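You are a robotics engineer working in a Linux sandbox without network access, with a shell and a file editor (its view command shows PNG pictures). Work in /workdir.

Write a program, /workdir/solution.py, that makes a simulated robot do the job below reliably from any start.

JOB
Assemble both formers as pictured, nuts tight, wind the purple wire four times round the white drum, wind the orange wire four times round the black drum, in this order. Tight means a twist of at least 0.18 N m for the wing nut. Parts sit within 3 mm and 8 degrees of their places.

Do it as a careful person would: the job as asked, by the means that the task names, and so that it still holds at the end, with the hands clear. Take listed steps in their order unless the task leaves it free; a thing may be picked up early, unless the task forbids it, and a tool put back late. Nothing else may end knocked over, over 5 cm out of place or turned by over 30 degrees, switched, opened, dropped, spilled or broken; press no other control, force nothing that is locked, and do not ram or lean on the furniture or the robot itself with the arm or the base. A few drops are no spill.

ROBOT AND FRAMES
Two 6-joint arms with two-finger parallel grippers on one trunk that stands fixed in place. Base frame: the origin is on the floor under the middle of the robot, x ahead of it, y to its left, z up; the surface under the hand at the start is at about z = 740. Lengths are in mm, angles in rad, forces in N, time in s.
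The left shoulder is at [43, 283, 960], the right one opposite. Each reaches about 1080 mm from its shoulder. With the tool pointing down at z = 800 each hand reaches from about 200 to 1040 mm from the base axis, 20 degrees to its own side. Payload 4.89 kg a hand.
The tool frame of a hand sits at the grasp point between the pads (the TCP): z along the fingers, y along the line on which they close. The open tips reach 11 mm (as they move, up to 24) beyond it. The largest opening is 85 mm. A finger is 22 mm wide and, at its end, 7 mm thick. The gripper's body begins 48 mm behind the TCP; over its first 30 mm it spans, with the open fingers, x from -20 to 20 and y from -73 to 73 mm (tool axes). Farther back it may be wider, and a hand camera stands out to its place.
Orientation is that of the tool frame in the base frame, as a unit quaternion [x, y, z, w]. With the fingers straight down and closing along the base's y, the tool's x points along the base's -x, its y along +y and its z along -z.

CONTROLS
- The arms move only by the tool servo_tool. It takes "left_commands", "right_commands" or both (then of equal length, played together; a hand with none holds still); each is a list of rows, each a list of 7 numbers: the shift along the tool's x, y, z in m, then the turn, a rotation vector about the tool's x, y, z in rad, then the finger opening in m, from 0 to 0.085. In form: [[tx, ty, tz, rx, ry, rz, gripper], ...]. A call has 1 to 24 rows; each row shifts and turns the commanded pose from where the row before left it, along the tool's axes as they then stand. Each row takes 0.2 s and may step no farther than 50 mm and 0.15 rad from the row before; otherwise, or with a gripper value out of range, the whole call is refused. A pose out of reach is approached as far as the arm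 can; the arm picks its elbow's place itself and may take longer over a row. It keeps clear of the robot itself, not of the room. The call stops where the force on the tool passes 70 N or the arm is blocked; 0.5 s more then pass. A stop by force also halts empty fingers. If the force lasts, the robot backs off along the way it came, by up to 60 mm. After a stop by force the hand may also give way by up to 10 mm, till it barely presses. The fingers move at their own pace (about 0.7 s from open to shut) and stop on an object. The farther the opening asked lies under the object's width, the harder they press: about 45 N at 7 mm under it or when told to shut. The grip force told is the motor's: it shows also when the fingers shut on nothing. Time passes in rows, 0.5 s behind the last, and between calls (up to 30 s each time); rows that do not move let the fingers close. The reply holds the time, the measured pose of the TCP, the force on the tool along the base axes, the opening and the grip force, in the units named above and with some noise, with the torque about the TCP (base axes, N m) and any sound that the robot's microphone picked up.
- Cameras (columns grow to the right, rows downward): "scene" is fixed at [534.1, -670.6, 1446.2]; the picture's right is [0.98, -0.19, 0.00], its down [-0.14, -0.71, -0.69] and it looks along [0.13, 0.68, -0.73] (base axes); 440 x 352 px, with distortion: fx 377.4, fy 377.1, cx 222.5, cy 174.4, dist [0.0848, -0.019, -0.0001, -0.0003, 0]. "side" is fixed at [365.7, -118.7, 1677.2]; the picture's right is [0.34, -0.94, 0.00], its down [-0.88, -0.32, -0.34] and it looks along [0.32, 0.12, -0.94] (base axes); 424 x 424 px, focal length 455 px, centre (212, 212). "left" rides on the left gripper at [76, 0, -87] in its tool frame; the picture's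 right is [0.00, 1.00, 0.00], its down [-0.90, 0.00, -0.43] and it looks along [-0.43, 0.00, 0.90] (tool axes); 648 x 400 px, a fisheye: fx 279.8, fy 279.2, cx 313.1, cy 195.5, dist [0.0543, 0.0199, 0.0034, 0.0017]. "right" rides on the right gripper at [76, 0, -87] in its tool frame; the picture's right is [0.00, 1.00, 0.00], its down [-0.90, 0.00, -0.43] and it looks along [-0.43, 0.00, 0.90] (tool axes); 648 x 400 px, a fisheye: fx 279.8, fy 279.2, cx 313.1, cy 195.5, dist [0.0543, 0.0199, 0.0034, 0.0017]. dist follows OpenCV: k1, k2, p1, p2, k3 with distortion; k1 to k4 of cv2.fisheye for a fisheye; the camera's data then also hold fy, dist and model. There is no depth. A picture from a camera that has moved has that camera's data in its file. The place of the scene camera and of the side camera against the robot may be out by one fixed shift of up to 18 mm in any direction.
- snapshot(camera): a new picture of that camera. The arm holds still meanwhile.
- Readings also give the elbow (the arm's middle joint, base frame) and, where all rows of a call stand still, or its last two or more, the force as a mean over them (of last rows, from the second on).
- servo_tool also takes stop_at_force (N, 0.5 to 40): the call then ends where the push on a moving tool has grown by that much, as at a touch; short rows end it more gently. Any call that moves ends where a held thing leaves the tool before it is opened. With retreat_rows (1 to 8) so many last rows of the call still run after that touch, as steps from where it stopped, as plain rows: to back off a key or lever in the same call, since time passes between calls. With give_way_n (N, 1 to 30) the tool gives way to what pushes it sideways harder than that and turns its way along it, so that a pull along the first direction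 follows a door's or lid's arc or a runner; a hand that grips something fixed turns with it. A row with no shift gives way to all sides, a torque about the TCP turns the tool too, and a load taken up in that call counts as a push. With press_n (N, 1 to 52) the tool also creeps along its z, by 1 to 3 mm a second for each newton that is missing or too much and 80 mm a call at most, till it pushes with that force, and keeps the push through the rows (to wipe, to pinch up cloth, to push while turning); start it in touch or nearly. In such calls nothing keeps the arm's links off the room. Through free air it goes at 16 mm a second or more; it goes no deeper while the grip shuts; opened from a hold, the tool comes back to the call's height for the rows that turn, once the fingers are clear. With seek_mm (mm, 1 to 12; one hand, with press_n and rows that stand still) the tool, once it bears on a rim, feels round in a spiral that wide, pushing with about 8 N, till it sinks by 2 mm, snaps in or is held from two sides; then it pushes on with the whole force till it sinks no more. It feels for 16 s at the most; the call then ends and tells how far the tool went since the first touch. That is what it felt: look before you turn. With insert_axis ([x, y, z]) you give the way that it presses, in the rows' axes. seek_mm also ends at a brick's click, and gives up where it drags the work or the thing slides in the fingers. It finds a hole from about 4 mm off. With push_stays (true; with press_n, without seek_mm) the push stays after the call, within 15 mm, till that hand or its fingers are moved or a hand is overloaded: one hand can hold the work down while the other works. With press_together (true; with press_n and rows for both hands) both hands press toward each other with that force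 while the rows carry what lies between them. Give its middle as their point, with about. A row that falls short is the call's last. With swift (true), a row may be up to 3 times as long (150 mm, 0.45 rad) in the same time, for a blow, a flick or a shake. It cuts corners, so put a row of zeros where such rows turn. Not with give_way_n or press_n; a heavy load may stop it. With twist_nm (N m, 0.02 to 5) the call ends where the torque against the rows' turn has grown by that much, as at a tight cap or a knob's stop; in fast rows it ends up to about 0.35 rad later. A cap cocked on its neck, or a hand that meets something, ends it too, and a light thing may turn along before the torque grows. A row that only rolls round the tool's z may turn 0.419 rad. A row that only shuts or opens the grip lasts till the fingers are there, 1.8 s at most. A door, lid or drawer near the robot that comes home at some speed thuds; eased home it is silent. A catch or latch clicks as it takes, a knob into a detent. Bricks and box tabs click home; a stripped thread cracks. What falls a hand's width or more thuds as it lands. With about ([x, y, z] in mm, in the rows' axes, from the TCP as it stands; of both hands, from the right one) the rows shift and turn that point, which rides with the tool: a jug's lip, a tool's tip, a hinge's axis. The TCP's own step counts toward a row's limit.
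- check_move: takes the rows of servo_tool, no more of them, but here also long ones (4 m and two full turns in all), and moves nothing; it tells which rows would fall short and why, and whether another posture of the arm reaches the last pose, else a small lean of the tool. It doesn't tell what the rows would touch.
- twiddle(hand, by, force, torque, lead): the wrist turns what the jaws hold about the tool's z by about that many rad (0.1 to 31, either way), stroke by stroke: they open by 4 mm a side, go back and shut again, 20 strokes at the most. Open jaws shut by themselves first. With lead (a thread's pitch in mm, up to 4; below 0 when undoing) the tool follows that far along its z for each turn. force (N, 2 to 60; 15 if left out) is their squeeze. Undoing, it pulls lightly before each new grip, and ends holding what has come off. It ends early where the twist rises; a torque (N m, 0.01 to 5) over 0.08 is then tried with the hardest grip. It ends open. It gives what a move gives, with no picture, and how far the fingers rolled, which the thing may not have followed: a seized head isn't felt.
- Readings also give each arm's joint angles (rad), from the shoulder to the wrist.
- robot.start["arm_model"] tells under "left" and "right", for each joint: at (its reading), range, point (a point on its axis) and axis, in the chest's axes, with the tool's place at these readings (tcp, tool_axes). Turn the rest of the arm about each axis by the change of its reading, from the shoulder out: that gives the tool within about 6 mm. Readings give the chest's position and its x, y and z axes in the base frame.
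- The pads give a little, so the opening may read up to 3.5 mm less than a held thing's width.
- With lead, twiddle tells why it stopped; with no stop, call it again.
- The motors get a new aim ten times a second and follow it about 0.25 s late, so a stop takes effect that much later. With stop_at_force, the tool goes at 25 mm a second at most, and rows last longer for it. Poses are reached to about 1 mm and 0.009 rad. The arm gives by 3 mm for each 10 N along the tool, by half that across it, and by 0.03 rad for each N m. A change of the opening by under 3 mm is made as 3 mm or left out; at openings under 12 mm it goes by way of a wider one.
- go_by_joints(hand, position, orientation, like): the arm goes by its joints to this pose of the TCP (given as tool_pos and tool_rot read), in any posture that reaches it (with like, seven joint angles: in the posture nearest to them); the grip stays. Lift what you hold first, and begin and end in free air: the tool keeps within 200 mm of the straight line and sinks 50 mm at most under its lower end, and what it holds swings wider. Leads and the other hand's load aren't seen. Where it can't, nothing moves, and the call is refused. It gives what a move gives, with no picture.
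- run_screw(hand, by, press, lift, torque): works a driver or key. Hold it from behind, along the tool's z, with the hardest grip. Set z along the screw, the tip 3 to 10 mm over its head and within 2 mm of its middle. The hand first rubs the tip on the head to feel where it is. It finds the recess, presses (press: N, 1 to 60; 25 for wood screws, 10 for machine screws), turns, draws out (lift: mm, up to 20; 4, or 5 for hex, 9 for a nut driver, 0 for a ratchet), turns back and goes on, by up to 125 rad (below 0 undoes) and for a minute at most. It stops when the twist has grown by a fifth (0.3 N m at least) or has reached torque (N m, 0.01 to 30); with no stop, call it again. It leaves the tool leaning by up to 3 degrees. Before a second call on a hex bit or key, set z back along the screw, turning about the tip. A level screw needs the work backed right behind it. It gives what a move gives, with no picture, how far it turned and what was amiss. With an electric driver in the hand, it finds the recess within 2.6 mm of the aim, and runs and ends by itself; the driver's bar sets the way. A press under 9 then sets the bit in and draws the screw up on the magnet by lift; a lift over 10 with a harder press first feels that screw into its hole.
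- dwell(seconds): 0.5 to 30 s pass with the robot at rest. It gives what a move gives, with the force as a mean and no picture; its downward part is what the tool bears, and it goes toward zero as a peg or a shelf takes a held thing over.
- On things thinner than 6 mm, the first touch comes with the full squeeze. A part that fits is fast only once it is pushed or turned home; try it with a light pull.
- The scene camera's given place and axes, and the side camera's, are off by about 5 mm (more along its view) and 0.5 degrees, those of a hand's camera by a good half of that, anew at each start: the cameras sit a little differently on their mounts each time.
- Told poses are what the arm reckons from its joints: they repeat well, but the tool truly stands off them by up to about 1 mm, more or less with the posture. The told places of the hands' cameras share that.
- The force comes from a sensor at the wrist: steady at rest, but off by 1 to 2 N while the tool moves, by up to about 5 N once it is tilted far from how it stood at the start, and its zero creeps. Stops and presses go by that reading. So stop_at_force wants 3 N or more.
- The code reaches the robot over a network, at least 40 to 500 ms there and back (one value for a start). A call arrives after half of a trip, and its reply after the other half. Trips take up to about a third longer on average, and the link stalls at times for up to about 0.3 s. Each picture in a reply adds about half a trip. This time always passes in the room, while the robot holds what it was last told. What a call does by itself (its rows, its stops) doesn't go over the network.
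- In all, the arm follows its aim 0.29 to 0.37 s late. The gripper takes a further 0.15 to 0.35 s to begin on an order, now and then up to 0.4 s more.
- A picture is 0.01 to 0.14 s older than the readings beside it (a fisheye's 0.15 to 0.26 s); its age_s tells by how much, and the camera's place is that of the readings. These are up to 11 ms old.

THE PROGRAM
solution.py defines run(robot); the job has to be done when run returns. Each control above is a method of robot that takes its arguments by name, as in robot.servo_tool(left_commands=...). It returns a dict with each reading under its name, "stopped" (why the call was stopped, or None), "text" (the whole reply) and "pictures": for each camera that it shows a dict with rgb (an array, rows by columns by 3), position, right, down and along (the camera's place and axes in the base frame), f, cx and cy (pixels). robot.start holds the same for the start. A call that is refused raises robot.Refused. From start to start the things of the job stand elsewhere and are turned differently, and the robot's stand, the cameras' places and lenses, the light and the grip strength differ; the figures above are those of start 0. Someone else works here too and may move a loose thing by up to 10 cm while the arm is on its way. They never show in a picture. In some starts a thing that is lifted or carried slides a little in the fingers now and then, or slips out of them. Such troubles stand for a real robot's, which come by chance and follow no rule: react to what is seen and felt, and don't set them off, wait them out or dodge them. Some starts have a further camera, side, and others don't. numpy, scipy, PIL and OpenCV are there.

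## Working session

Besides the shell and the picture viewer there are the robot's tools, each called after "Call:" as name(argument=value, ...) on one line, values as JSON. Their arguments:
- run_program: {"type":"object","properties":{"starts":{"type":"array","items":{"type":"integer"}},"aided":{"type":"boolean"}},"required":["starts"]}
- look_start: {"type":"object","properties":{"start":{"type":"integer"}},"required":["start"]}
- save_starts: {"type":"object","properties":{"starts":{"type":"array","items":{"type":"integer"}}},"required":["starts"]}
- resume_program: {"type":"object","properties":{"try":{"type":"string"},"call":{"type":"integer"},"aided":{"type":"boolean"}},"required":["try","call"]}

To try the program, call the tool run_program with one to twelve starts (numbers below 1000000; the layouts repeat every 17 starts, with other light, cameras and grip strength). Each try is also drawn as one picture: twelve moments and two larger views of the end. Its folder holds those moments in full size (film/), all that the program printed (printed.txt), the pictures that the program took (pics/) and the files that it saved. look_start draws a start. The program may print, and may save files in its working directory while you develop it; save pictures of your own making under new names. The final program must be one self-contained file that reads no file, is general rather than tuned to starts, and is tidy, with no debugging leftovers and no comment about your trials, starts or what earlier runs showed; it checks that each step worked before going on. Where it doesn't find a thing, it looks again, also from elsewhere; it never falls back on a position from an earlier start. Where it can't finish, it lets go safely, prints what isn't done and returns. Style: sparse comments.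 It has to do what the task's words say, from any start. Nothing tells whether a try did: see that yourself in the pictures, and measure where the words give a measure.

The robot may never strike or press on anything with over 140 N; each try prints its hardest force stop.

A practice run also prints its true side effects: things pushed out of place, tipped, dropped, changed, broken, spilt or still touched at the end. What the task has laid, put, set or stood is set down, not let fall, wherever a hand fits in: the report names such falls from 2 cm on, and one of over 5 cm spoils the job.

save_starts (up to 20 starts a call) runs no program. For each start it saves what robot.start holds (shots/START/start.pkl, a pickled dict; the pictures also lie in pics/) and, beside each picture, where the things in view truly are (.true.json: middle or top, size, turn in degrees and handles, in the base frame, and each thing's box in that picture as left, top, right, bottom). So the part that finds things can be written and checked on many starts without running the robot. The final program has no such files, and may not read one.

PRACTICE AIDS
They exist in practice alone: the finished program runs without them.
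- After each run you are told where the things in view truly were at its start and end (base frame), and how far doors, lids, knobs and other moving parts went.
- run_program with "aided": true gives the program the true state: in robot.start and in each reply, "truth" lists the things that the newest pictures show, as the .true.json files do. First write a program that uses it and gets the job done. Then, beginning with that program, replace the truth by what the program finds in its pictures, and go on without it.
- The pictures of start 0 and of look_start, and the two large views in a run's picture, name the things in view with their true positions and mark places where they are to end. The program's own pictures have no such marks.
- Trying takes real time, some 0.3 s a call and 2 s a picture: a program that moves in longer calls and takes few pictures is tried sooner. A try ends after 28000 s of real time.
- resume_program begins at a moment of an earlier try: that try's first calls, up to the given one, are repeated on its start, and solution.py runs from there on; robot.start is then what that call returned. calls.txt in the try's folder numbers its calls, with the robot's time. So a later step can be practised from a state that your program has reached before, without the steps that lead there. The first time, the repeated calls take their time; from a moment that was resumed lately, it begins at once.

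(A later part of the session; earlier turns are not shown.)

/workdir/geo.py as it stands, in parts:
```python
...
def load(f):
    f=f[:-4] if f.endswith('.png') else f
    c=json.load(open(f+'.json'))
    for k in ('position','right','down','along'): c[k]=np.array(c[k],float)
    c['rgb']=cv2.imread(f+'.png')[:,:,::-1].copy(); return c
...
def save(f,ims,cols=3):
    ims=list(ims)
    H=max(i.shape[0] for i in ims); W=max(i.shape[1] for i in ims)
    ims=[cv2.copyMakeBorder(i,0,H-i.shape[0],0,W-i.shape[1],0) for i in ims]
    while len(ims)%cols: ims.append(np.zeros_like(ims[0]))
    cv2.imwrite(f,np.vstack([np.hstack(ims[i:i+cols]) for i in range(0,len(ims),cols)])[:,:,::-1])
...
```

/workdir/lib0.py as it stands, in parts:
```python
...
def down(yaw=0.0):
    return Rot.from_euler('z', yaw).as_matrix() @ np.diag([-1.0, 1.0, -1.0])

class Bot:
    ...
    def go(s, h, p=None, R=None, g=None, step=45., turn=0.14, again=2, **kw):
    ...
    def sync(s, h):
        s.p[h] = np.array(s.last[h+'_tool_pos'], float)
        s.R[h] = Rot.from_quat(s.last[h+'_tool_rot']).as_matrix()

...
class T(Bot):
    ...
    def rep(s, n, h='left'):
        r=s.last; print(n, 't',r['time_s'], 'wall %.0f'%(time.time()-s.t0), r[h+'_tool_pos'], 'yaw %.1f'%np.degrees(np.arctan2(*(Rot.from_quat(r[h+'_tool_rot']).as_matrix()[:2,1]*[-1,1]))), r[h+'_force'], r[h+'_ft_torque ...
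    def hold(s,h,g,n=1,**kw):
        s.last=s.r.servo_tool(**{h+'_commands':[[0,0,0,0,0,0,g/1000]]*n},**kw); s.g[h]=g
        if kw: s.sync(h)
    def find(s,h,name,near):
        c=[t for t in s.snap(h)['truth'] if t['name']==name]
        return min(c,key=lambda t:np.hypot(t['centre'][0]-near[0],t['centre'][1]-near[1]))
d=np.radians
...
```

Call:
resume_program(try="007_start0", call=102, aided=true)

```text
start 0: the program ran to its end; ended at 343 s after 73 calls; force stops 0; side effects: none; picture: runs/020_start0/film.png
truly, at the start (base frame, mm): white drum middle [861.0, -91.0, 762.0], turned 79.0 degrees; keeper star middle [843.0, 103.0, 744.0], turned -88.0 degrees; black drum middle [856.0, 19.0, 762.0], turned -75.0 degrees; keeper star middle [838.0, -199.0, 744.0], turned 164.0 degrees; wing nut middle [629.0, -172.0, 750.0], turned 90.0 degrees; wing nut middle [558.0, -55.0, 750.0], turned 122.0 degrees; purple wire middle [659.0, 235.0, 741.0]; orange wire middle [662.0, -383.0, 741.0]
truly, at the end (base frame, mm): white drum middle [703.0, 34.0, 776.0], turned 90.0 degrees; keeper star middle [703.0, 35.0, 803.0], turned -90.0 degrees; black drum middle [703.0, -186.0, 777.0], turned -90.0 degrees; keeper star middle [703.0, -185.0, 804.0], turned 180.0 degrees; wing nut middle [629.0, -172.0, 750.0], turned 90.0 degrees; wing nut middle [703.0, 35.0, 818.0], turned 160.0 degrees; purple wire middle [659.0, 235.0, 741.0]; orange wire middle [662.0, -383.0, 741.0]; former leaflet middle [1032.0, -75.0, 873.0], turned -90.0 degrees
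288.7 wall 206 [703.0, 34.8, 836.1] yaw 179.9 [-3.3, 1.5, 3.6] [-0.03, 0.12, 0.04] 18.0 44.2  []
([703.0, 35.0, 819.0], 176.0, [809.0, 829.0], 0)
shut t 298.3 wall 218 [703.1, 34.9, 835.0] yaw 0.1 [-0.4, 2.1, 0.0] [-0.11, -0.06, 0.0] 18.0 44.8  []
turn 10 t 305.6 wall 229 [703.1, 34.8, 834.4] yaw -179.9 [0.0, 0.9, 2.6] [-0.14, 0.02, 0.05] 18.0 44.3  []
shut t 315.1 wall 240 [703.3, 35.0, 833.3] yaw 0.3 [-0.7, 2.4, 0.7] [-0.12, -0.13, 0.02] 18.0 45.0  []
turn 11 t 319.4 wall 248 [703.0, 34.7, 832.6] yaw -178.9 [0.1, 0.7, 0.1] [-0.23, 0.01, -0.06] 18.0 45.0 stopped in row 18 (left hand): the torque grew by the amount asked; the commanded pose is  []
([703.0, 35.0, 818.0], 176.0, [808.0, 828.0], 0)
fine t 321.1 wall 253 [703.0, 34.7, 832.6] yaw 179.9 [0.8, 2.1, 0.3] [-0.07, 0.07, 0.05] 18.0 44.1  []
fine t 322.6 wall 255 [703.0, 34.7, 832.6] yaw 178.3 [-0.3, 0.2, 0.7] [0.02, -0.06, 0.06] 18.0 44.8  []
fine t 324.1 wall 257 [703.0, 34.7, 832.6] yaw 176.6 [-0.5, 0.4, 0.4] [0.1, -0.12, 0.06] 18.0 45.3  []
fine t 325.5 wall 260 [703.0, 34.7, 832.6] yaw 174.7 [-0.1, 1.6, 0.7] [-0.26, 0.0, 0.12] 18.0 44.7  []
fine t 327.0 wall 264 [703.0, 34.7, 832.5] yaw 173.0 [0.2, 2.0, 0.7] [-0.15, 0.05, 0.16] 18.0 45.1  []
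fine t 328.4 wall 266 [703.0, 34.7, 832.5] yaw 171.2 [0.3, 2.2, 0.6] [-0.05, -0.04, 0.11] 18.0 45.1  []
fine t 329.9 wall 269 [703.0, 34.7, 832.5] yaw 169.7 [-0.5, -0.2, 0.4] [-0.09, -0.1, 0.15] 18.0 44.5  []
fine t 331.4 wall 272 [703.0, 34.7, 832.5] yaw 167.8 [0.5, 0.7, 0.4] [-0.27, 0.09, 0.16] 18.0 44.8  []
fine t 332.9 wall 275 [703.0, 34.7, 832.5] yaw 166.2 [0.2, 0.1, 0.8] [-0.25, 0.1, 0.17] 18.0 44.9  []
fine t 334.4 wall 278 [703.0, 34.7, 832.5] yaw 164.6 [0.1, 1.5, 0.3] [-0.26, 0.03, 0.24] 18.0 44.5  []
fine t 335.9 wall 281 [703.0, 34.6, 832.4] yaw 164.1 [0.1, 6.5, 0.4] [-0.18, -0.04, 0.2] 18.0 44.9  []
fine t 336.9 wall 283 [703.0, 34.6, 832.4] yaw 164.0 [-0.2, 5.5, 0.3] [0.07, -0.13, 0.09] 18.0 45.3  ['left hand out of reach, approached as far as the arm can: row 1 (row 1: joint 6 at its end (1 is at the shoulder); short by 2.0 mm and 0.052 rad)']
fine t 338.4 wall 287 [702.9, 34.5, 832.4] yaw 163.8 [3.2, 7.1, 0.5] [-0.29, -0.04, 0.17] 18.0 44.6  []
fine t 339.9 wall 292 [702.9, 34.5, 832.4] yaw 163.8 [2.7, 9.7, 0.8] [-0.03, 0.03, 0.19] 18.0 44.8  []
([703.0, 35.0, 818.0], 160.0, [808.0, 828.0], 0)
open t 342.2 wall 298 [702.9, 34.6, 832.4] yaw 163.8 [-0.2, 0.8, 0.6] [-0.1, -0.05, 0.03] 49.7 0.0  []
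([703.0, 35.0, 818.0], 160.0, [808.0, 828.0], 0)
```

```bash
cd /workdir; cut -c1-200 runs/020_start0/printed.txt | head -36; grep -c . runs/020_start0/calls.txt; tail -26 runs/020_start0/calls.txt | tr '\n' ';'
```

```text
start t 137.8 wall 0 [703.4, 34.7, 841.6] yaw 0.1 [-0.2, 0.7, 1.1] [-0.02, 0.04, 0.01] 18.0 44.5 stopped in row 7 (left hand): the force on the tool changed by as much as was asked; the c []
[[-1.    -0.002 -0.006]
 [-0.002  1.    -0.   ]
 [ 0.006  0.    -1.   ]]
([703.0, 35.0, 825.0], -180.0, [815.0, 835.0], 0)
shut t 142.7 wall 6 [704.5, 34.8, 843.5] yaw 0.1 [0.3, 1.6, 1.2] [-0.06, 0.04, 0.01] 18.0 44.7  []
turn 0 t 147.6 wall 12 [701.7, 34.8, 842.9] yaw 179.7 [-9.3, 2.9, 4.3] [-0.01, 0.23, 0.03] 18.0 44.4  []
([703.0, 35.0, 825.0], 0.0, [815.0, 835.0], 0)
shut t 157.1 wall 23 [703.8, 34.6, 842.1] yaw 0.2 [-0.2, 2.7, 0.5] [0.0, 0.05, 0.01] 18.0 44.9  []
turn 1 t 163.9 wall 33 [702.3, 34.8, 841.6] yaw -180.0 [-5.7, 3.1, 3.6] [-0.09, 0.28, 0.01] 18.0 44.8  []
shut t 173.2 wall 44 [704.3, 34.7, 840.5] yaw 0.1 [-0.2, 2.6, 0.8] [0.01, -0.06, 0.02] 18.0 44.7  []
turn 2 t 178.4 wall 51 [702.0, 34.7, 839.9] yaw 179.8 [-9.4, 3.6, 4.1] [-0.07, 0.17, 0.05] 18.0 44.5  []
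shut t 187.5 wall 61 [704.6, 34.5, 838.7] yaw 0.2 [-0.1, 3.1, 0.4] [-0.04, -0.01, 0.02] 18.0 44.6  []
turn 3 t 193.2 wall 69 [701.5, 34.8, 838.0] yaw -179.9 [-8.6, 3.9, 4.4] [-0.08, 0.29, 0.03] 18.0 45.1  []
([703.0, 35.0, 823.0], 179.0, [813.0, 833.0], 0)
OFF [702.072  35.64  841.   ] []
shut t 204.6 wall 85 [701.7, 35.0, 840.9] yaw 0.3 [0.7, -1.9, -0.2] [-0.2, 0.0, 0.0] 18.0 44.6  []
turn 4 t 210.7 wall 95 [704.1, 34.7, 840.3] yaw -179.8 [8.9, -2.6, 0.3] [-0.13, -0.19, 0.03] 18.0 44.9  []
shut t 219.9 wall 105 [701.5, 35.0, 839.4] yaw 0.3 [1.4, -2.9, 0.3] [-0.2, 0.14, 0.01] 18.0 45.0  []
turn 5 t 226.8 wall 116 [704.2, 34.8, 838.7] yaw 180.0 [9.2, -2.8, 0.5] [-0.04, -0.14, 0.03] 18.0 45.1  []
shut t 236.2 wall 126 [701.4, 35.0, 837.8] yaw 0.5 [0.2, -2.7, 0.3] [-0.11, -0.02, 0.01] 18.0 45.0  []
turn 6 t 242.7 wall 137 [704.1, 35.0, 837.0] yaw -179.8 [8.1, -2.2, 0.7] [-0.16, -0.23, 0.03] 18.0 45.2  []
([703.0, 35.0, 821.0], -3.0, [811.0, 831.0], 0)
shut t 252.1 wall 151 [701.9, 35.0, 836.1] yaw 0.6 [-0.1, -2.1, 0.3] [-0.29, 0.05, 0.01] 18.0 45.0  []
turn 7 t 257.8 wall 160 [704.3, 35.1, 835.6] yaw -179.7 [8.3, -4.3, 0.2] [-0.08, -0.18, 0.05] 18.0 44.9  []
OFF [703.54  34.78 838.5 ] []
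shut t 268.3 wall 173 [703.5, 34.8, 838.6] yaw 0.1 [0.3, 1.5, 0.7] [-0.1, 0.04, 0.0] 18.0 45.0  []
turn 8 t 274.7 wall 185 [702.8, 34.6, 837.8] yaw 179.9 [-3.8, 2.8, 3.6] [-0.21, -0.01, 0.04] 18.0 44.7  []
shut t 284.2 wall 197 [703.4, 35.1, 836.9] yaw 0.1 [-0.4, 3.2, 0.5] [-0.18, -0.09, 0.05] 18.0 44.6  []
turn 9 t 288.7 wall 206 [703.0, 34.8, 836.1] yaw 179.9 [-3.3, 1.5, 3.6] [-0.03, 0.12, 0.04] 18.0 44.2  []
([703.0, 35.0, 819.0], 176.0, [809.0, 829.0], 0)
shut t 298.3 wall 218 [703.1, 34.9, 835.0] yaw 0.1 [-0.4, 2.1, 0.0] [-0.11, -0.06, 0.0] 18.0 44.8  []
turn 10 t 305.6 wall 229 [703.1, 34.8, 834.4] yaw -179.9 [0.0, 0.9, 2.6] [-0.14, 0.02, 0.05] 18.0 44.3  []
shut t 315.1 wall 240 [703.3, 35.0, 833.3] yaw 0.3 [-0.7, 2.4, 0.7] [-0.12, -0.13, 0.02] 18.0 45.0  []
turn 11 t 319.4 wall 248 [703.0, 34.7, 832.6] yaw -178.9 [0.1, 0.7, 0.1] [-0.23, 0.01, -0.06] 18.0 45.0 stopped in row 18 (left hand): the torque grew by the amount asked; the commanded pose is  []
([703.0, 35.0, 818.0], 176.0, [808.0, 828.0], 0)
175
150 291.0 s servo_tool;151 296.5 s servo_tool;152 298.3 s servo_tool;153 305.6 s servo_tool;154 307.3 s servo_tool;155 312.7 s servo_tool;156 315.1 s servo_tool;157 319.4 s servo_tool;158 319.5 s snapshot;159 321.1 s servo_tool;160 322.6 s servo_tool;161 324.1 s servo_tool;162 325.5 s servo_tool;163 327.0 s servo_tool;164 328.4 s servo_tool;165 329.9 s servo_tool;166 331.4 s servo_tool;167 332.9 s servo_tool;168 334.4 s servo_tool;169 335.9 s servo_tool;170 336.9 s servo_tool;171 338.4 s servo_tool;172 339.9 s servo_tool;173 340.1 s snapshot;174 342.2 s servo_tool;175 342.4 s snapshot;
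```

```bash
cd /workdir; cat lib0.py > solution.py; cat >> solution.py <<'EOF'
def run(robot):
    b = T(robot); h='left'; b.g[h]=50
    def nut():
        t=b.find(h,'wing nut',[703,35]); return t['centre'],t['yaw'],t['foot_top_z'],t['tilt']
    b.go(h,b.p[h]+[0,0,3],down(d(-100))); b.go(h,R=down(d(-20))); b.sync(h); b.go(h,[703.1,34.8,836.5],down(d(-20))); b.rep('free')
    for i in range(3): b.hold(h,50,4); b.rep('zero')
    print(b.last['text'])
    b.hold(h,0); b.rep('shut')
    b.last=robot.servo_tool(left_commands=[[0,0,0,0,0,0.04,0]]*24,twist_nm=0.3); b.rep('tight')
    for i in range(3): b.hold(h,0,4); b.rep('still')
    print(nut())
    for k in range(12):
        b.last=robot.servo_tool(left_commands=[[0,0,0,0,0,0.05,0]]*2+[[0]*7]*3); b.rep('more')
        if abs(b.last['left_ft_torque'][2])>0.9: break
    print(nut())
EOF
```

```text
(no output)
```

Call:
resume_program(try="020_start0", call=174, aided=true)

```text
start 0: the program ran to its end; ended at 382 s after 22 calls; force stops 0; side effects: former nut is still touched; picture: runs/021_start0/film.png
truly, at the start (base frame, mm): white drum middle [861.0, -91.0, 762.0], turned 79.0 degrees; keeper star middle [843.0, 103.0, 744.0], turned -88.0 degrees; black drum middle [856.0, 19.0, 762.0], turned -75.0 degrees; keeper star middle [838.0, -199.0, 744.0], turned 164.0 degrees; wing nut middle [629.0, -172.0, 750.0], turned 90.0 degrees; wing nut middle [558.0, -55.0, 750.0], turned 122.0 degrees; purple wire middle [659.0, 235.0, 741.0]; orange wire middle [662.0, -383.0, 741.0]
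truly, at the end (base frame, mm): white drum middle [703.0, 34.0, 776.0], turned 90.0 degrees; keeper star middle [703.0, 35.0, 803.0], turned -90.0 degrees; black drum middle [703.0, -186.0, 777.0], turned -90.0 degrees; keeper star middle [703.0, -185.0, 804.0], turned 180.0 degrees; wing nut middle [629.0, -172.0, 750.0], turned 90.0 degrees; wing nut middle [703.0, 35.0, 818.0], turned 124.0 degrees; purple wire middle [659.0, 235.0, 741.0]; orange wire middle [662.0, -383.0, 741.0]; former leaflet middle [1032.0, -75.0, 873.0], turned -90.0 degrees
9.7 0.1  []
zero t 355.5 wall 12 [702.9, 35.5, 837.0] yaw -20.0 [-0.8, 0.6, 0.1] [-0.09, -0.13, 0.02] 49.7 0.1  []
time_s: 355.5
left_tool_pos: [702.9, 35.5, 837.0]
left_tool_rot: [0.174, 0.985, -0.004, 0.001]
left_force: [-0.8, 0.6, 0.1]
left_mean force: [-0.78, 0.76, 0.0]
left_ft_torque: [-0.09, -0.13, 0.02]
left_finger_gap: 49.7
left_finger_force: 0.1
left_joint angles: [0.358, 0.759, 0.0, 1.316, 2.079, 1.564, 0.007]
left_elbow: [332.0, 311.0, 1267.9]
right_tool_pos: [600.3, -350.2, 950.8]
right_tool_rot: [0.004, 1.0, -0.003, -0.003]
right_force: [-0.3, -0.4, -0.6]
right_mean force: [-0.24, -0.35, -0.54]
right_ft_torque: [0.08, -0.04, -0.01]
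right_finger_gap: 70.3
right_finger_force: 0.1
right_joint angles: [-0.117, 0.197, 0.0, 1.861, 2.054, 1.578, -0.11]
right_elbow: [143.0, -422.9, 1377.0]
left joints allow a turn about the tool's z of: [2.967, -2.967]
chest position: [0.1, 0.0, 960.1]
chest axes: [[1.0, 0.0, 0.0], [0.0, 1.0, 0.0], [0.0, 0.0, 1.0]]
shut t 357.4 wall 15 [702.8, 35.2, 837.1] yaw -20.0 [-1.1, -1.2, -0.1] [-0.17, -0.07, 0.02] 18.0 44.5  []
tight t 361.0 wall 20 [703.6, 34.7, 837.3] yaw -44.9 [0.4, 0.5, 0.2] [-0.09, 0.02, -0.14] 16.8 44.4 stopped in row 12 (left hand): the torque grew by the amount asked; the commanded pose is  []
still t 362.7 wall 24 [703.6, 34.7, 837.3] yaw -44.5 [-0.5, 1.0, 1.6] [-0.1, 0.01, -0.03] 16.8 44.9  []
still t 364.3 wall 27 [703.6, 34.7, 837.3] yaw -44.4 [1.7, 0.0, 0.3] [-0.11, 0.11, 0.01] 16.8 44.1  []
still t 366.0 wall 30 [703.6, 34.7, 837.3] yaw -44.4 [-0.6, 0.8, 1.2] [0.02, 0.0, 0.01] 16.8 44.8  []
([703.0, 35.0, 818.0], 159.0, [808.0, 828.0], 0)
more t 368.2 wall 35 [703.6, 34.6, 837.3] yaw -49.6 [-1.7, 0.3, 1.5] [0.0, -0.19, 0.19] 16.8 44.8  []
more t 370.1 wall 37 [703.6, 34.5, 837.2] yaw -55.3 [-0.5, 0.3, 0.7] [-0.09, -0.23, 0.28] 16.8 45.0  []
more t 371.9 wall 40 [703.6, 34.6, 837.2] yaw -60.7 [-2.3, 2.0, 1.0] [-0.17, -0.12, 0.34] 17.3 44.4  []
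more t 373.8 wall 42 [703.5, 34.7, 837.2] yaw -66.4 [-2.2, 0.9, 1.8] [-0.02, -0.14, 0.48] 17.3 45.3  []
more t 375.7 wall 45 [703.4, 34.7, 837.2] yaw -71.9 [0.4, -0.4, 0.3] [-0.14, -0.4, 0.62] 17.3 44.6  []
more t 377.5 wall 48 [703.4, 34.7, 837.2] yaw -77.4 [-0.5, 0.5, 2.0] [0.14, 0.45, 0.73] 17.5 44.6  []
more t 379.4 wall 50 [703.4, 34.7, 837.2] yaw -83.0 [0.4, 0.5, 0.2] [0.08, 0.28, 0.88] 17.5 44.6  []
more t 381.3 wall 53 [703.3, 34.7, 837.2] yaw -88.5 [-1.0, 0.8, -0.1] [-0.44, -0.42, 1.05] 18.0 44.9  []
([703.0, 35.0, 818.0], 124.0, [808.0, 828.0], 0)
```

```bash
mkdir -p /workdir/src; cd /workdir; cat > src/core.py <<'EOF'
"""Assembles two coil formers and winds a wire four times round each drum."""
import cv2
import numpy as np
from scipy import ndimage
from scipy.optimize import least_squares
from scipy.spatial.transform import Rotation

PI = np.pi
rad = np.radians
UP = np.array([0.0, 0.0, 1.0])

# Heights above the table, in mm.
PLATE_TOP, FLANGE_TOP, STUD_TOP = 8.0, 14.0, 82.0
TRAVEL = 150.0


class Trouble(Exception):
    """A step that did not work."""


def wrap(angle, period=2 * PI):
    return (angle + period / 2) % period - period / 2


def heading(angle):
    return np.array([np.cos(angle), np.sin(angle), 0.0])


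def about_z(angle):
    return Rotation.from_rotvec([0, 0, angle]).as_matrix()


def at(xy, z):
    return np.array([xy[0], xy[1], z], float)


def attitude(yaw, lean=(0.0, 0.0)):
    """Tool axes with the fingers down; lean is the way they point, as long as their angle."""
    tip = Rotation.from_rotvec([lean[1], -lean[0], 0]).as_matrix()
    return tip @ about_z(yaw) @ np.diag([-1.0, 1.0, -1.0])


def tip_reach(gap):
    return np.interp(gap, [0, 14, 20, 40, 60, 85], [23.9, 24.4, 24.2, 22.5, 18.9, 10.9])


class View:
    """A picture of a hand camera, with the camera's place corrected by the arm's calibration."""

    def __init__(self, picture, arm):
        self.rgb = picture['rgb'].astype(np.float32)
        self.focal = np.array([picture['f'], picture.get('fy', picture['f'])])
        self.centre = np.array([picture['cx'], picture['cy']])
        self.k = picture['dist']
        self.told_place = np.array(picture['position'], float)
        u, _, v = np.linalg.svd(np.array([picture[a] for a in ('right', 'down', 'along')], float).T)
        self.told_axes = u @ v
        self.tcp, self.tool, self.gap = arm.pos.copy(), arm.rot.copy(), arm.gap
        self.correct(arm.camera_error)
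        self.clear = self._clear_of_hand()

    def correct(self, error):
        self.place = self.told_place + self.told_axes @ error[:3]
        self.axes = self.told_axes @ Rotation.from_rotvec(error[3:]).as_matrix()

    def _distort(self, t):
        return t * (1 + t**2 * (self.k[0] + t**2 * (self.k[1] + t**2 * (self.k[2] + t**2 * self.k[3]))))

    def project(self, points):
        q = (points - self.place) @ self.axes
        r = np.hypot(q[..., 0], q[..., 1]) + 1e-9
        scale = self._distort(np.arctan2(r, q[..., 2])) / r
        return self.centre + self.focal * q[..., :2] * scale[..., None]

    def rays(self, pixels):
        """Unit rays in the camera's own axes."""
        q = (pixels - self.centre) / self.focal
        r = np.hypot(q[..., 0], q[..., 1]) + 1e-9
        angles = np.linspace(0, 1.6, 400)
        t = np.interp(r, self._distort(angles), angles)
        return np.dstack([q[..., 0] * np.sin(t) / r, q[..., 1] * np.sin(t) / r, np.cos(t)])[0]

    def meet(self, rays, z):
        d = rays @ self.axes.T
        return self.place + d * ((z - self.place[2]) / d[:, 2])[:, None]

    def _clear_of_hand(self):
        rows, cols = np.indices(self.rgb.shape[:2])
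        r = np.hypot((cols - self.centre[0]) / self.focal[0], (rows - self.centre[1]) / self.focal[1])
        clear = (r < 1.1).astype(np.uint8)
        g, tip = self.gap / 2, tip_reach(self.gap)
        pad = [(g - 1, tip + 1), (g + 9, tip + 1), (g + 17, tip - 20), (g + 17, tip - 45), (g - 1, tip - 45)]
        links = [(g - 1, tip - 30), (g + 34, tip - 30), (78, -55), (78, -75), (0, -75), (0, -50)]
        for side in (-1, 1):
            for outline, half in ((pad, 13), (links, 21)):
                corners = np.array([(x, side * y, z) for y, z in outline for x in (-half, half)], float)
                pixels = self.project(self.tcp + corners @ self.tool.T)
                cv2.fillConvexPoly(clear, cv2.convexHull(pixels.round().astype(np.int32)), 0)
        return cv2.erode(clear, np.ones((5, 5), np.uint8), borderValue=0)

    def sample(self, points, image=None):
        """The colours at a two-dimensional array of points, and which of them are in view."""
        pixels = self.project(points).astype(np.float32)
        values = cv2.remap(self.rgb if image is None else image, pixels, None, cv2.INTER_CUBIC)
        return values, cv2.remap(self.clear, pixels, None, cv2.INTER_NEAREST) > 0


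class Arm:
    CAMERA = np.array([76.0, 0.0, -87.0])

    def __init__(self, robot, name):
        self.robot, self.name = robot, name
        self.side = 1.0 if name == 'left' else -1.0
        self.base = np.array([60.0, 420.0 * self.side, 960.0])
        self.camera_error = np.zeros(6)
        self.read(robot.start)
        self.opening = min(self.gap, 85.0)

    def read(self, reply):
        self.reply = reply
        self.pos = np.array(reply[self.name + '_tool_pos'], float)
        self.rot = Rotation.from_quat(reply[self.name + '_tool_rot']).as_matrix()
        self.gap = reply[self.name + '_finger_gap']
        self.force = np.array(reply[self.name + '_force'], float)
        self.twist = reply[self.name + '_ft_torque'][2]
        self.stopped = reply.get('stopped') or ''
        z = self.rot[:, 2]
        self.lean = z[:2] * np.arccos(min(1.0, -z[2])) / max(np.hypot(z[0], z[1]), 1e-9)
        upright = attitude(0.0, self.lean).T @ self.rot
        pan = self.posture(self.pos, self.rot)[1]
        self.yaw = pan + wrap(-np.arctan2(upright[1, 0], upright[0, 0]) - pan)

    def posture(self, pos, rot):
        """How far the arm is stretched, the direction of its plane, and the angle of its last joint."""
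        wrist = pos - 242 * rot[:, 2] - self.base
        pan = np.arctan2(wrist[1], wrist[0]) + self.side * np.arcsin(min(1.0, 134 / np.hypot(*wrist[:2])))
        link = np.cross(rot[:, 2], heading(pan + PI / 2))
        link /= np.linalg.norm(link)
        joint = wrist - 100 * link
        return np.hypot(joint @ heading(pan), joint[2]), pan, np.arctan2(-link @ rot[:, 1], -link @ rot[:, 0])

    def reaches(self, pos, yaw, lean=(0.0, 0.0)):
        stretch, pan, roll = self.posture(pos, attitude(yaw, lean))
        return stretch < 803 and abs(roll) < 2.9 and abs(yaw - pan) < PI

    def outward(self, point):
        d = point[:2] - self.base[:2]
        return d / np.linalg.norm(d)

    def pan(self, point):
        return self.posture(at(point, 900), attitude(0.0))[1]

    def play(self, rows, **options):
        for i in range(0, len(rows), 24):
            self.read(self.robot.servo_tool(**{self.name + '_commands': rows[i:i + 24]}, **options))
            if 'left the tool' in self.stopped:
                raise Trouble('what the %s hand held slipped out' % self.name)
            if 'out of reach' in self.reply['text']:
                raise Trouble('the %s hand could not reach its aim' % self.name)
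            if self.stopped:
                return False
        return True

    def rows_through(self, poses, step):
        """Rows through poses (position, yaw, lean), the first being where the tool is."""
        rows = []
        for (p0, yaw0, lean0), (p1, yaw1, lean1) in zip(poses, poses[1:]):
            turn = np.hypot(yaw1 - yaw0, np.linalg.norm(lean1 - lean0))
            n = int(max(1, np.ceil(np.linalg.norm(p1 - p0) / step), np.ceil(turn / 0.135)))
            axes = [attitude(yaw0 + (yaw1 - yaw0) * f, lean0 + (lean1 - lean0) * f) for f in np.linspace(0, 1, n + 1)]
            for a, b in zip(axes, axes[1:]):
                shift = a.T @ (p1 - p0) / n / 1000
                rows.append([*shift, *Rotation.from_matrix(a.T @ b).as_rotvec(), self.opening / 1000])
        return rows

    def follow(self, poses, step=42.0, **options):
        """Goes through poses from the measured one; False if the force stopped it on the way."""
        poses = [(self.pos, self.yaw, self.lean)] + [(np.array(p, float), y, np.array(l, float)) for p, y, l in poses]
        return self.play(self.rows_through(poses, step), **options)

    def move(self, pos, yaw=None, lean=None, opening=None, step=42.0, within=3.0):
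        goal = (pos, self.yaw if yaw is None else yaw, self.lean if lean is None else lean)
        if opening is not None:
            self.opening = opening
        for _ in range(4):
            if not self.follow([goal], step):
                raise Trouble('the %s hand was stopped: %s' % (self.name, self.stopped))
            askew = np.hypot(self.yaw - goal[1], np.linalg.norm(self.lean - goal[2]))
            if np.linalg.norm(self.pos - pos) < within and askew < 0.012 * within:
                break

    def travel(self, pos, yaw, lean, floor, opening=None):
        """Goes to a pose by a way that stays above floor."""
        pos, poses = np.array(pos, float), []
        if self.pos[2] < floor - 5:
            poses.append((at(self.pos, floor), self.yaw, self.lean))
        if opening is not None and poses:
            self.move(*poses.pop())
        if pos[2] < floor - 5:
            poses.append((at(pos, floor), yaw, lean))
        if opening is not None:
            self.opening = opening
        if not self.follow(poses + [(pos, yaw, lean)]):
            raise Trouble('the %s hand was stopped: %s' % (self.name, self.stopped))
        if np.linalg.norm(self.pos - pos) > 3:
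            self.move(pos, yaw, lean)

    def still(self, rows=2):
        return [[0, 0, 0, 0, 0, 0, self.opening / 1000]] * rows

    def grip(self, opening):
        self.opening = opening
        self.play(self.still(1))

    def look(self):
        return View(self.robot.snapshot(camera=self.name)['pictures'][self.name], self)

    def viewpoint(self, target, distance, yaw=0.0, lean=None):
        """A pose in reach that shows target from that distance, clear of the fingers in the picture."""
        offset = self.CAMERA + distance * np.array([-np.sin(0.2), 0, np.cos(0.2)])
        for extra in rad(np.arange(0, 50, 7)):
            tilt = extra * self.outward(target) + (0 if lean is None else np.asarray(lean))
            pos = target - attitude(yaw, tilt) @ offset
            if self.reaches(pos, yaw, tilt):
                return pos, yaw, tilt
        return None
EOF
cat src/core.py > solution.py; cat >> solution.py <<'EOF'

import pickle
def run(robot):
    L, R = Arm(robot, 'left'), Arm(robot, 'right')
    data = []
    def truth(r, name): return [t for t in r['truth'] if t['name'] == name]
    def shoot(arm, tag):
        r = robot.snapshot(camera=arm.name)
        data.append(dict(tag=tag, arm=arm.name, pic=r['pictures'][arm.name], pos=arm.pos, rot=arm.rot, gap=arm.gap, truth=r['truth']))
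        return r
    def park(arm): arm.travel([430, 430 * arm.side, 1020], 0.0, (0, 0), 900, 85)
    T = robot.start['truth']
    end = {}
    for n in ('purple wire', 'orange wire'):
        cs = np.array([t for t in T if t['name'] == n][0]['corners']); cs = cs[np.argsort(cs[:, 0])[:2]]
        end[n] = cs[np.argmin(cs[:, 1] * (1 if n[0] == 'p' else -1))]
    big = end['purple wire'][:2] + [130, 0]; mid = big - [0, 110]
    parts = [t for t in T if t['name'] in ('white drum', 'black drum', 'keeper star', 'wing nut')]
    for arm, other, wire in ((L, R, 'purple wire'), (R, L, 'orange wire')):
        park(other)
        post = mid + [0, 110 * arm.side]
        for k, tg in enumerate(([680, 80 * arm.side], post + [130, 30 * arm.side], post + [-80, 0])):
            arm.travel(*arm.viewpoint(at(tg, 740), 430 if k == 0 else 360, 0.0), 900, 85); shoot(arm, 'survey%d' % k)
        pan = arm.pan(post); tg = at(post - [0, 35 * arm.side], 748)
        for k, (dy, tilt, dist) in enumerate(((0, 0, 230), (-1.9, 0.3, 260), (-0.6, 0.4, 230), (1.0, 0.3, 260), (2.4, 0.2, 230))):
            yaw = pan + dy
            vp = arm.viewpoint(tg, dist, yaw, tilt * heading(yaw + PI * (k % 2))[:2])
            if vp is None: print('no view', k); continue
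            arm.travel(*vp, 880); shoot(arm, 'calib%d' % k)
        for t in parts:
            c = np.array(t['centre'])
            if (c[1] > mid[1]) != (arm.side > 0): continue
            c[2] = t['foot_top_z'][1] - (9 if 'nut' in t['name'] else 0)
            for k, (dist, yaw) in enumerate(((240, arm.pan(c)), (200, arm.pan(c) + wrap(rad(t['yaw']) - arm.pan(c), PI)))):
                vp = arm.viewpoint(c, dist, yaw)
                if vp is None: print('no view', t['name']); continue
                arm.travel(*vp, 860); shoot(arm, 'part%d %s' % (k, t['name']))
        for w in end:
            arm.travel(*arm.viewpoint(at(end[w] + [0, 25 if w[0] == 'p' else -25, 0], 741), 230, arm.pan(end[w])), 880); shoot(arm, w)
    park(R)
    pickle.dump(data, open('data.pkl', 'wb'))
EOF
```

```text
(no output)
```

Call:
run_program(starts=[18,19,21,23], aided=true)

```text
start 18: the program ran to its end; ended at 105 s after 69 calls; force stops 0; side effects: none; picture: runs/022_start18/film.png
truly, at the start (base frame, mm): white drum middle [789.0, -123.0, 762.0], turned 102.0 degrees; keeper star middle [803.0, 98.0, 744.0], turned -85.0 degrees; black drum middle [621.0, -19.0, 762.0], turned 11.0 degrees; keeper star middle [860.0, -348.0, 744.0], turned 39.0 degrees; wing nut middle [779.0, 10.0, 750.0], turned 140.0 degrees; wing nut middle [584.0, -129.0, 750.0], turned -90.0 degrees; purple wire middle [659.0, 235.0, 741.0]; orange wire middle [662.0, -383.0, 741.0]
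truly, at the end (base frame, mm): white drum middle [789.0, -123.0, 762.0], turned 102.0 degrees; keeper star middle [803.0, 98.0, 744.0], turned -85.0 degrees; black drum middle [621.0, -19.0, 762.0], turned 11.0 degrees; keeper star middle [860.0, -348.0, 744.0], turned 39.0 degrees; wing nut middle [779.0, 10.0, 750.0], turned 140.0 degrees; wing nut middle [584.0, -129.0, 750.0], turned -90.0 degrees; purple wire middle [659.0, 235.0, 741.0]; orange wire middle [662.0, -383.0, 741.0]

start 19: the program ran to its end; ended at 96 s after 69 calls; force stops 0; side effects: none; picture: runs/022_start19/film.png
truly, at the start (base frame, mm): white drum middle [690.0, 75.0, 762.0], turned 57.0 degrees; keeper star middle [903.0, 125.0, 744.0], turned 157.0 degrees; black drum middle [952.0, 337.0, 762.0], turned 32.0 degrees; keeper star middle [959.0, -231.0, 744.0], turned 80.0 degrees; wing nut middle [722.0, -61.0, 750.0], turned 60.0 degrees; wing nut middle [651.0, -62.0, 750.0], turned 25.0 degrees; purple wire middle [759.0, 335.0, 741.0]; orange wire middle [762.0, -283.0, 741.0]
truly, at the end (base frame, mm): white drum middle [690.0, 75.0, 762.0], turned 57.0 degrees; keeper star middle [903.0, 125.0, 744.0], turned 157.0 degrees; black drum middle [952.0, 337.0, 762.0], turned 32.0 degrees; keeper star middle [959.0, -231.0, 744.0], turned 80.0 degrees; wing nut middle [722.0, -61.0, 750.0], turned 60.0 degrees; wing nut middle [651.0, -62.0, 750.0], turned 25.0 degrees; purple wire middle [759.0, 335.0, 741.0]; orange wire middle [762.0, -283.0, 741.0]

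start 21: the program ran to its end; ended at 98 s after 70 calls; force stops 0; side effects: none; picture: runs/022_start21/film.png
truly, at the start (base frame, mm): white drum middle [891.0, -148.0, 762.0], turned -178.0 degrees; keeper star middle [932.0, 183.0, 744.0], turned -177.0 degrees; black drum middle [904.0, -5.0, 762.0], turned -91.0 degrees; keeper star middle [932.0, -249.0, 744.0], turned 174.0 degrees; wing nut middle [727.0, 31.0, 750.0], turned 117.0 degrees; wing nut middle [665.0, -50.0, 750.0], turned -25.0 degrees; purple wire middle [759.0, 235.0, 741.0]; orange wire middle [762.0, -383.0, 741.0]
truly, at the end (base frame, mm): white drum middle [891.0, -148.0, 762.0], turned -178.0 degrees; keeper star middle [932.0, 183.0, 744.0], turned -177.0 degrees; black drum middle [904.0, -5.0, 762.0], turned -91.0 degrees; keeper star middle [932.0, -249.0, 744.0], turned 174.0 degrees; wing nut middle [727.0, 31.0, 750.0], turned 117.0 degrees; wing nut middle [665.0, -50.0, 750.0], turned -25.0 degrees; purple wire middle [759.0, 235.0, 741.0]; orange wire middle [762.0, -383.0, 741.0]

start 23: the program ran to its end; ended at 107 s after 69 calls; force stops 0; side effects: none; picture: runs/022_start23/film.png
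truly, at the start (base frame, mm): white drum middle [960.0, -16.0, 762.0], turned 121.0 degrees; keeper star middle [952.0, 141.0, 744.0], turned 23.0 degrees; black drum middle [884.0, 44.0, 762.0], turned -174.0 degrees; keeper star middle [924.0, -126.0, 744.0], turned -56.0 degrees; wing nut middle [731.0, -7.0, 750.0], turned -67.0 degrees; wing nut middle [705.0, -127.0, 750.0], turned 18.0 degrees; purple wire middle [759.0, 285.0, 741.0]; orange wire middle [762.0, -333.0, 741.0]
truly, at the end (base frame, mm): white drum middle [960.0, -16.0, 762.0], turned 121.0 degrees; keeper star middle [952.0, 141.0, 744.0], turned 23.0 degrees; black drum middle [884.0, 44.0, 762.0], turned -174.0 degrees; keeper star middle [924.0, -126.0, 744.0], turned -56.0 degrees; wing nut middle [731.0, -7.0, 750.0], turned -67.0 degrees; wing nut middle [705.0, -127.0, 750.0], turned 18.0 degrees; purple wire middle [759.0, 285.0, 741.0]; orange wire middle [762.0, -333.0, 741.0]
```

```bash
cd /workdir; ls runs | tail -5; ls runs/*start18
```

```text
021_start0
022_start18
022_start19
022_start21
022_start23
calls.txt
data.pkl
film
film.png
pics
printed.txt
solution.py
```

```bash
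cd /workdir; cat runs/022*/printed.txt; cat > dat.py <<'EOF'
import pickle, glob, types, numpy as np, cv2
from geo import save
def source(*names):
    g={}
    exec(compile(''.join(open('src/%s.py'%n).read() for n in names),'sol','exec'),g); return g
def views(g,f):
    out=[]
    for d in pickle.load(open(f,'rb')):
        arm=types.SimpleNamespace(pos=d['pos'],rot=d['rot'],gap=d['gap'],camera_error=np.zeros(6))
        v=g['View'](d['pic'],arm); v.tag=d['tag']; v.arm=d['arm']; v.truth=d.get('truth'); out.append(v)
    return out
def show(v,mask=True):
    im=v.rgb.astype(np.uint8).copy()
    if mask: cv2.drawContours(im,cv2.findContours(v.clear,cv2.RETR_LIST,cv2.CHAIN_APPROX_SIMPLE)[0],-1,(255,0,0),1)
    cv2.putText(im,v.arm[0]+' '+v.tag,(4,16),0,0.6,(255,255,0),1); return im
EOF
python - <<'EOF'
from dat import *
g=source('core'); V=views(g,'runs/022_start23/data.pkl')
save('v/a.png',[cv2.resize(show(v),None,fx=.75,fy=.75,interpolation=cv2.INTER_AREA) for v in V[:24]],4)
EOF
```

```text
(no output)
```

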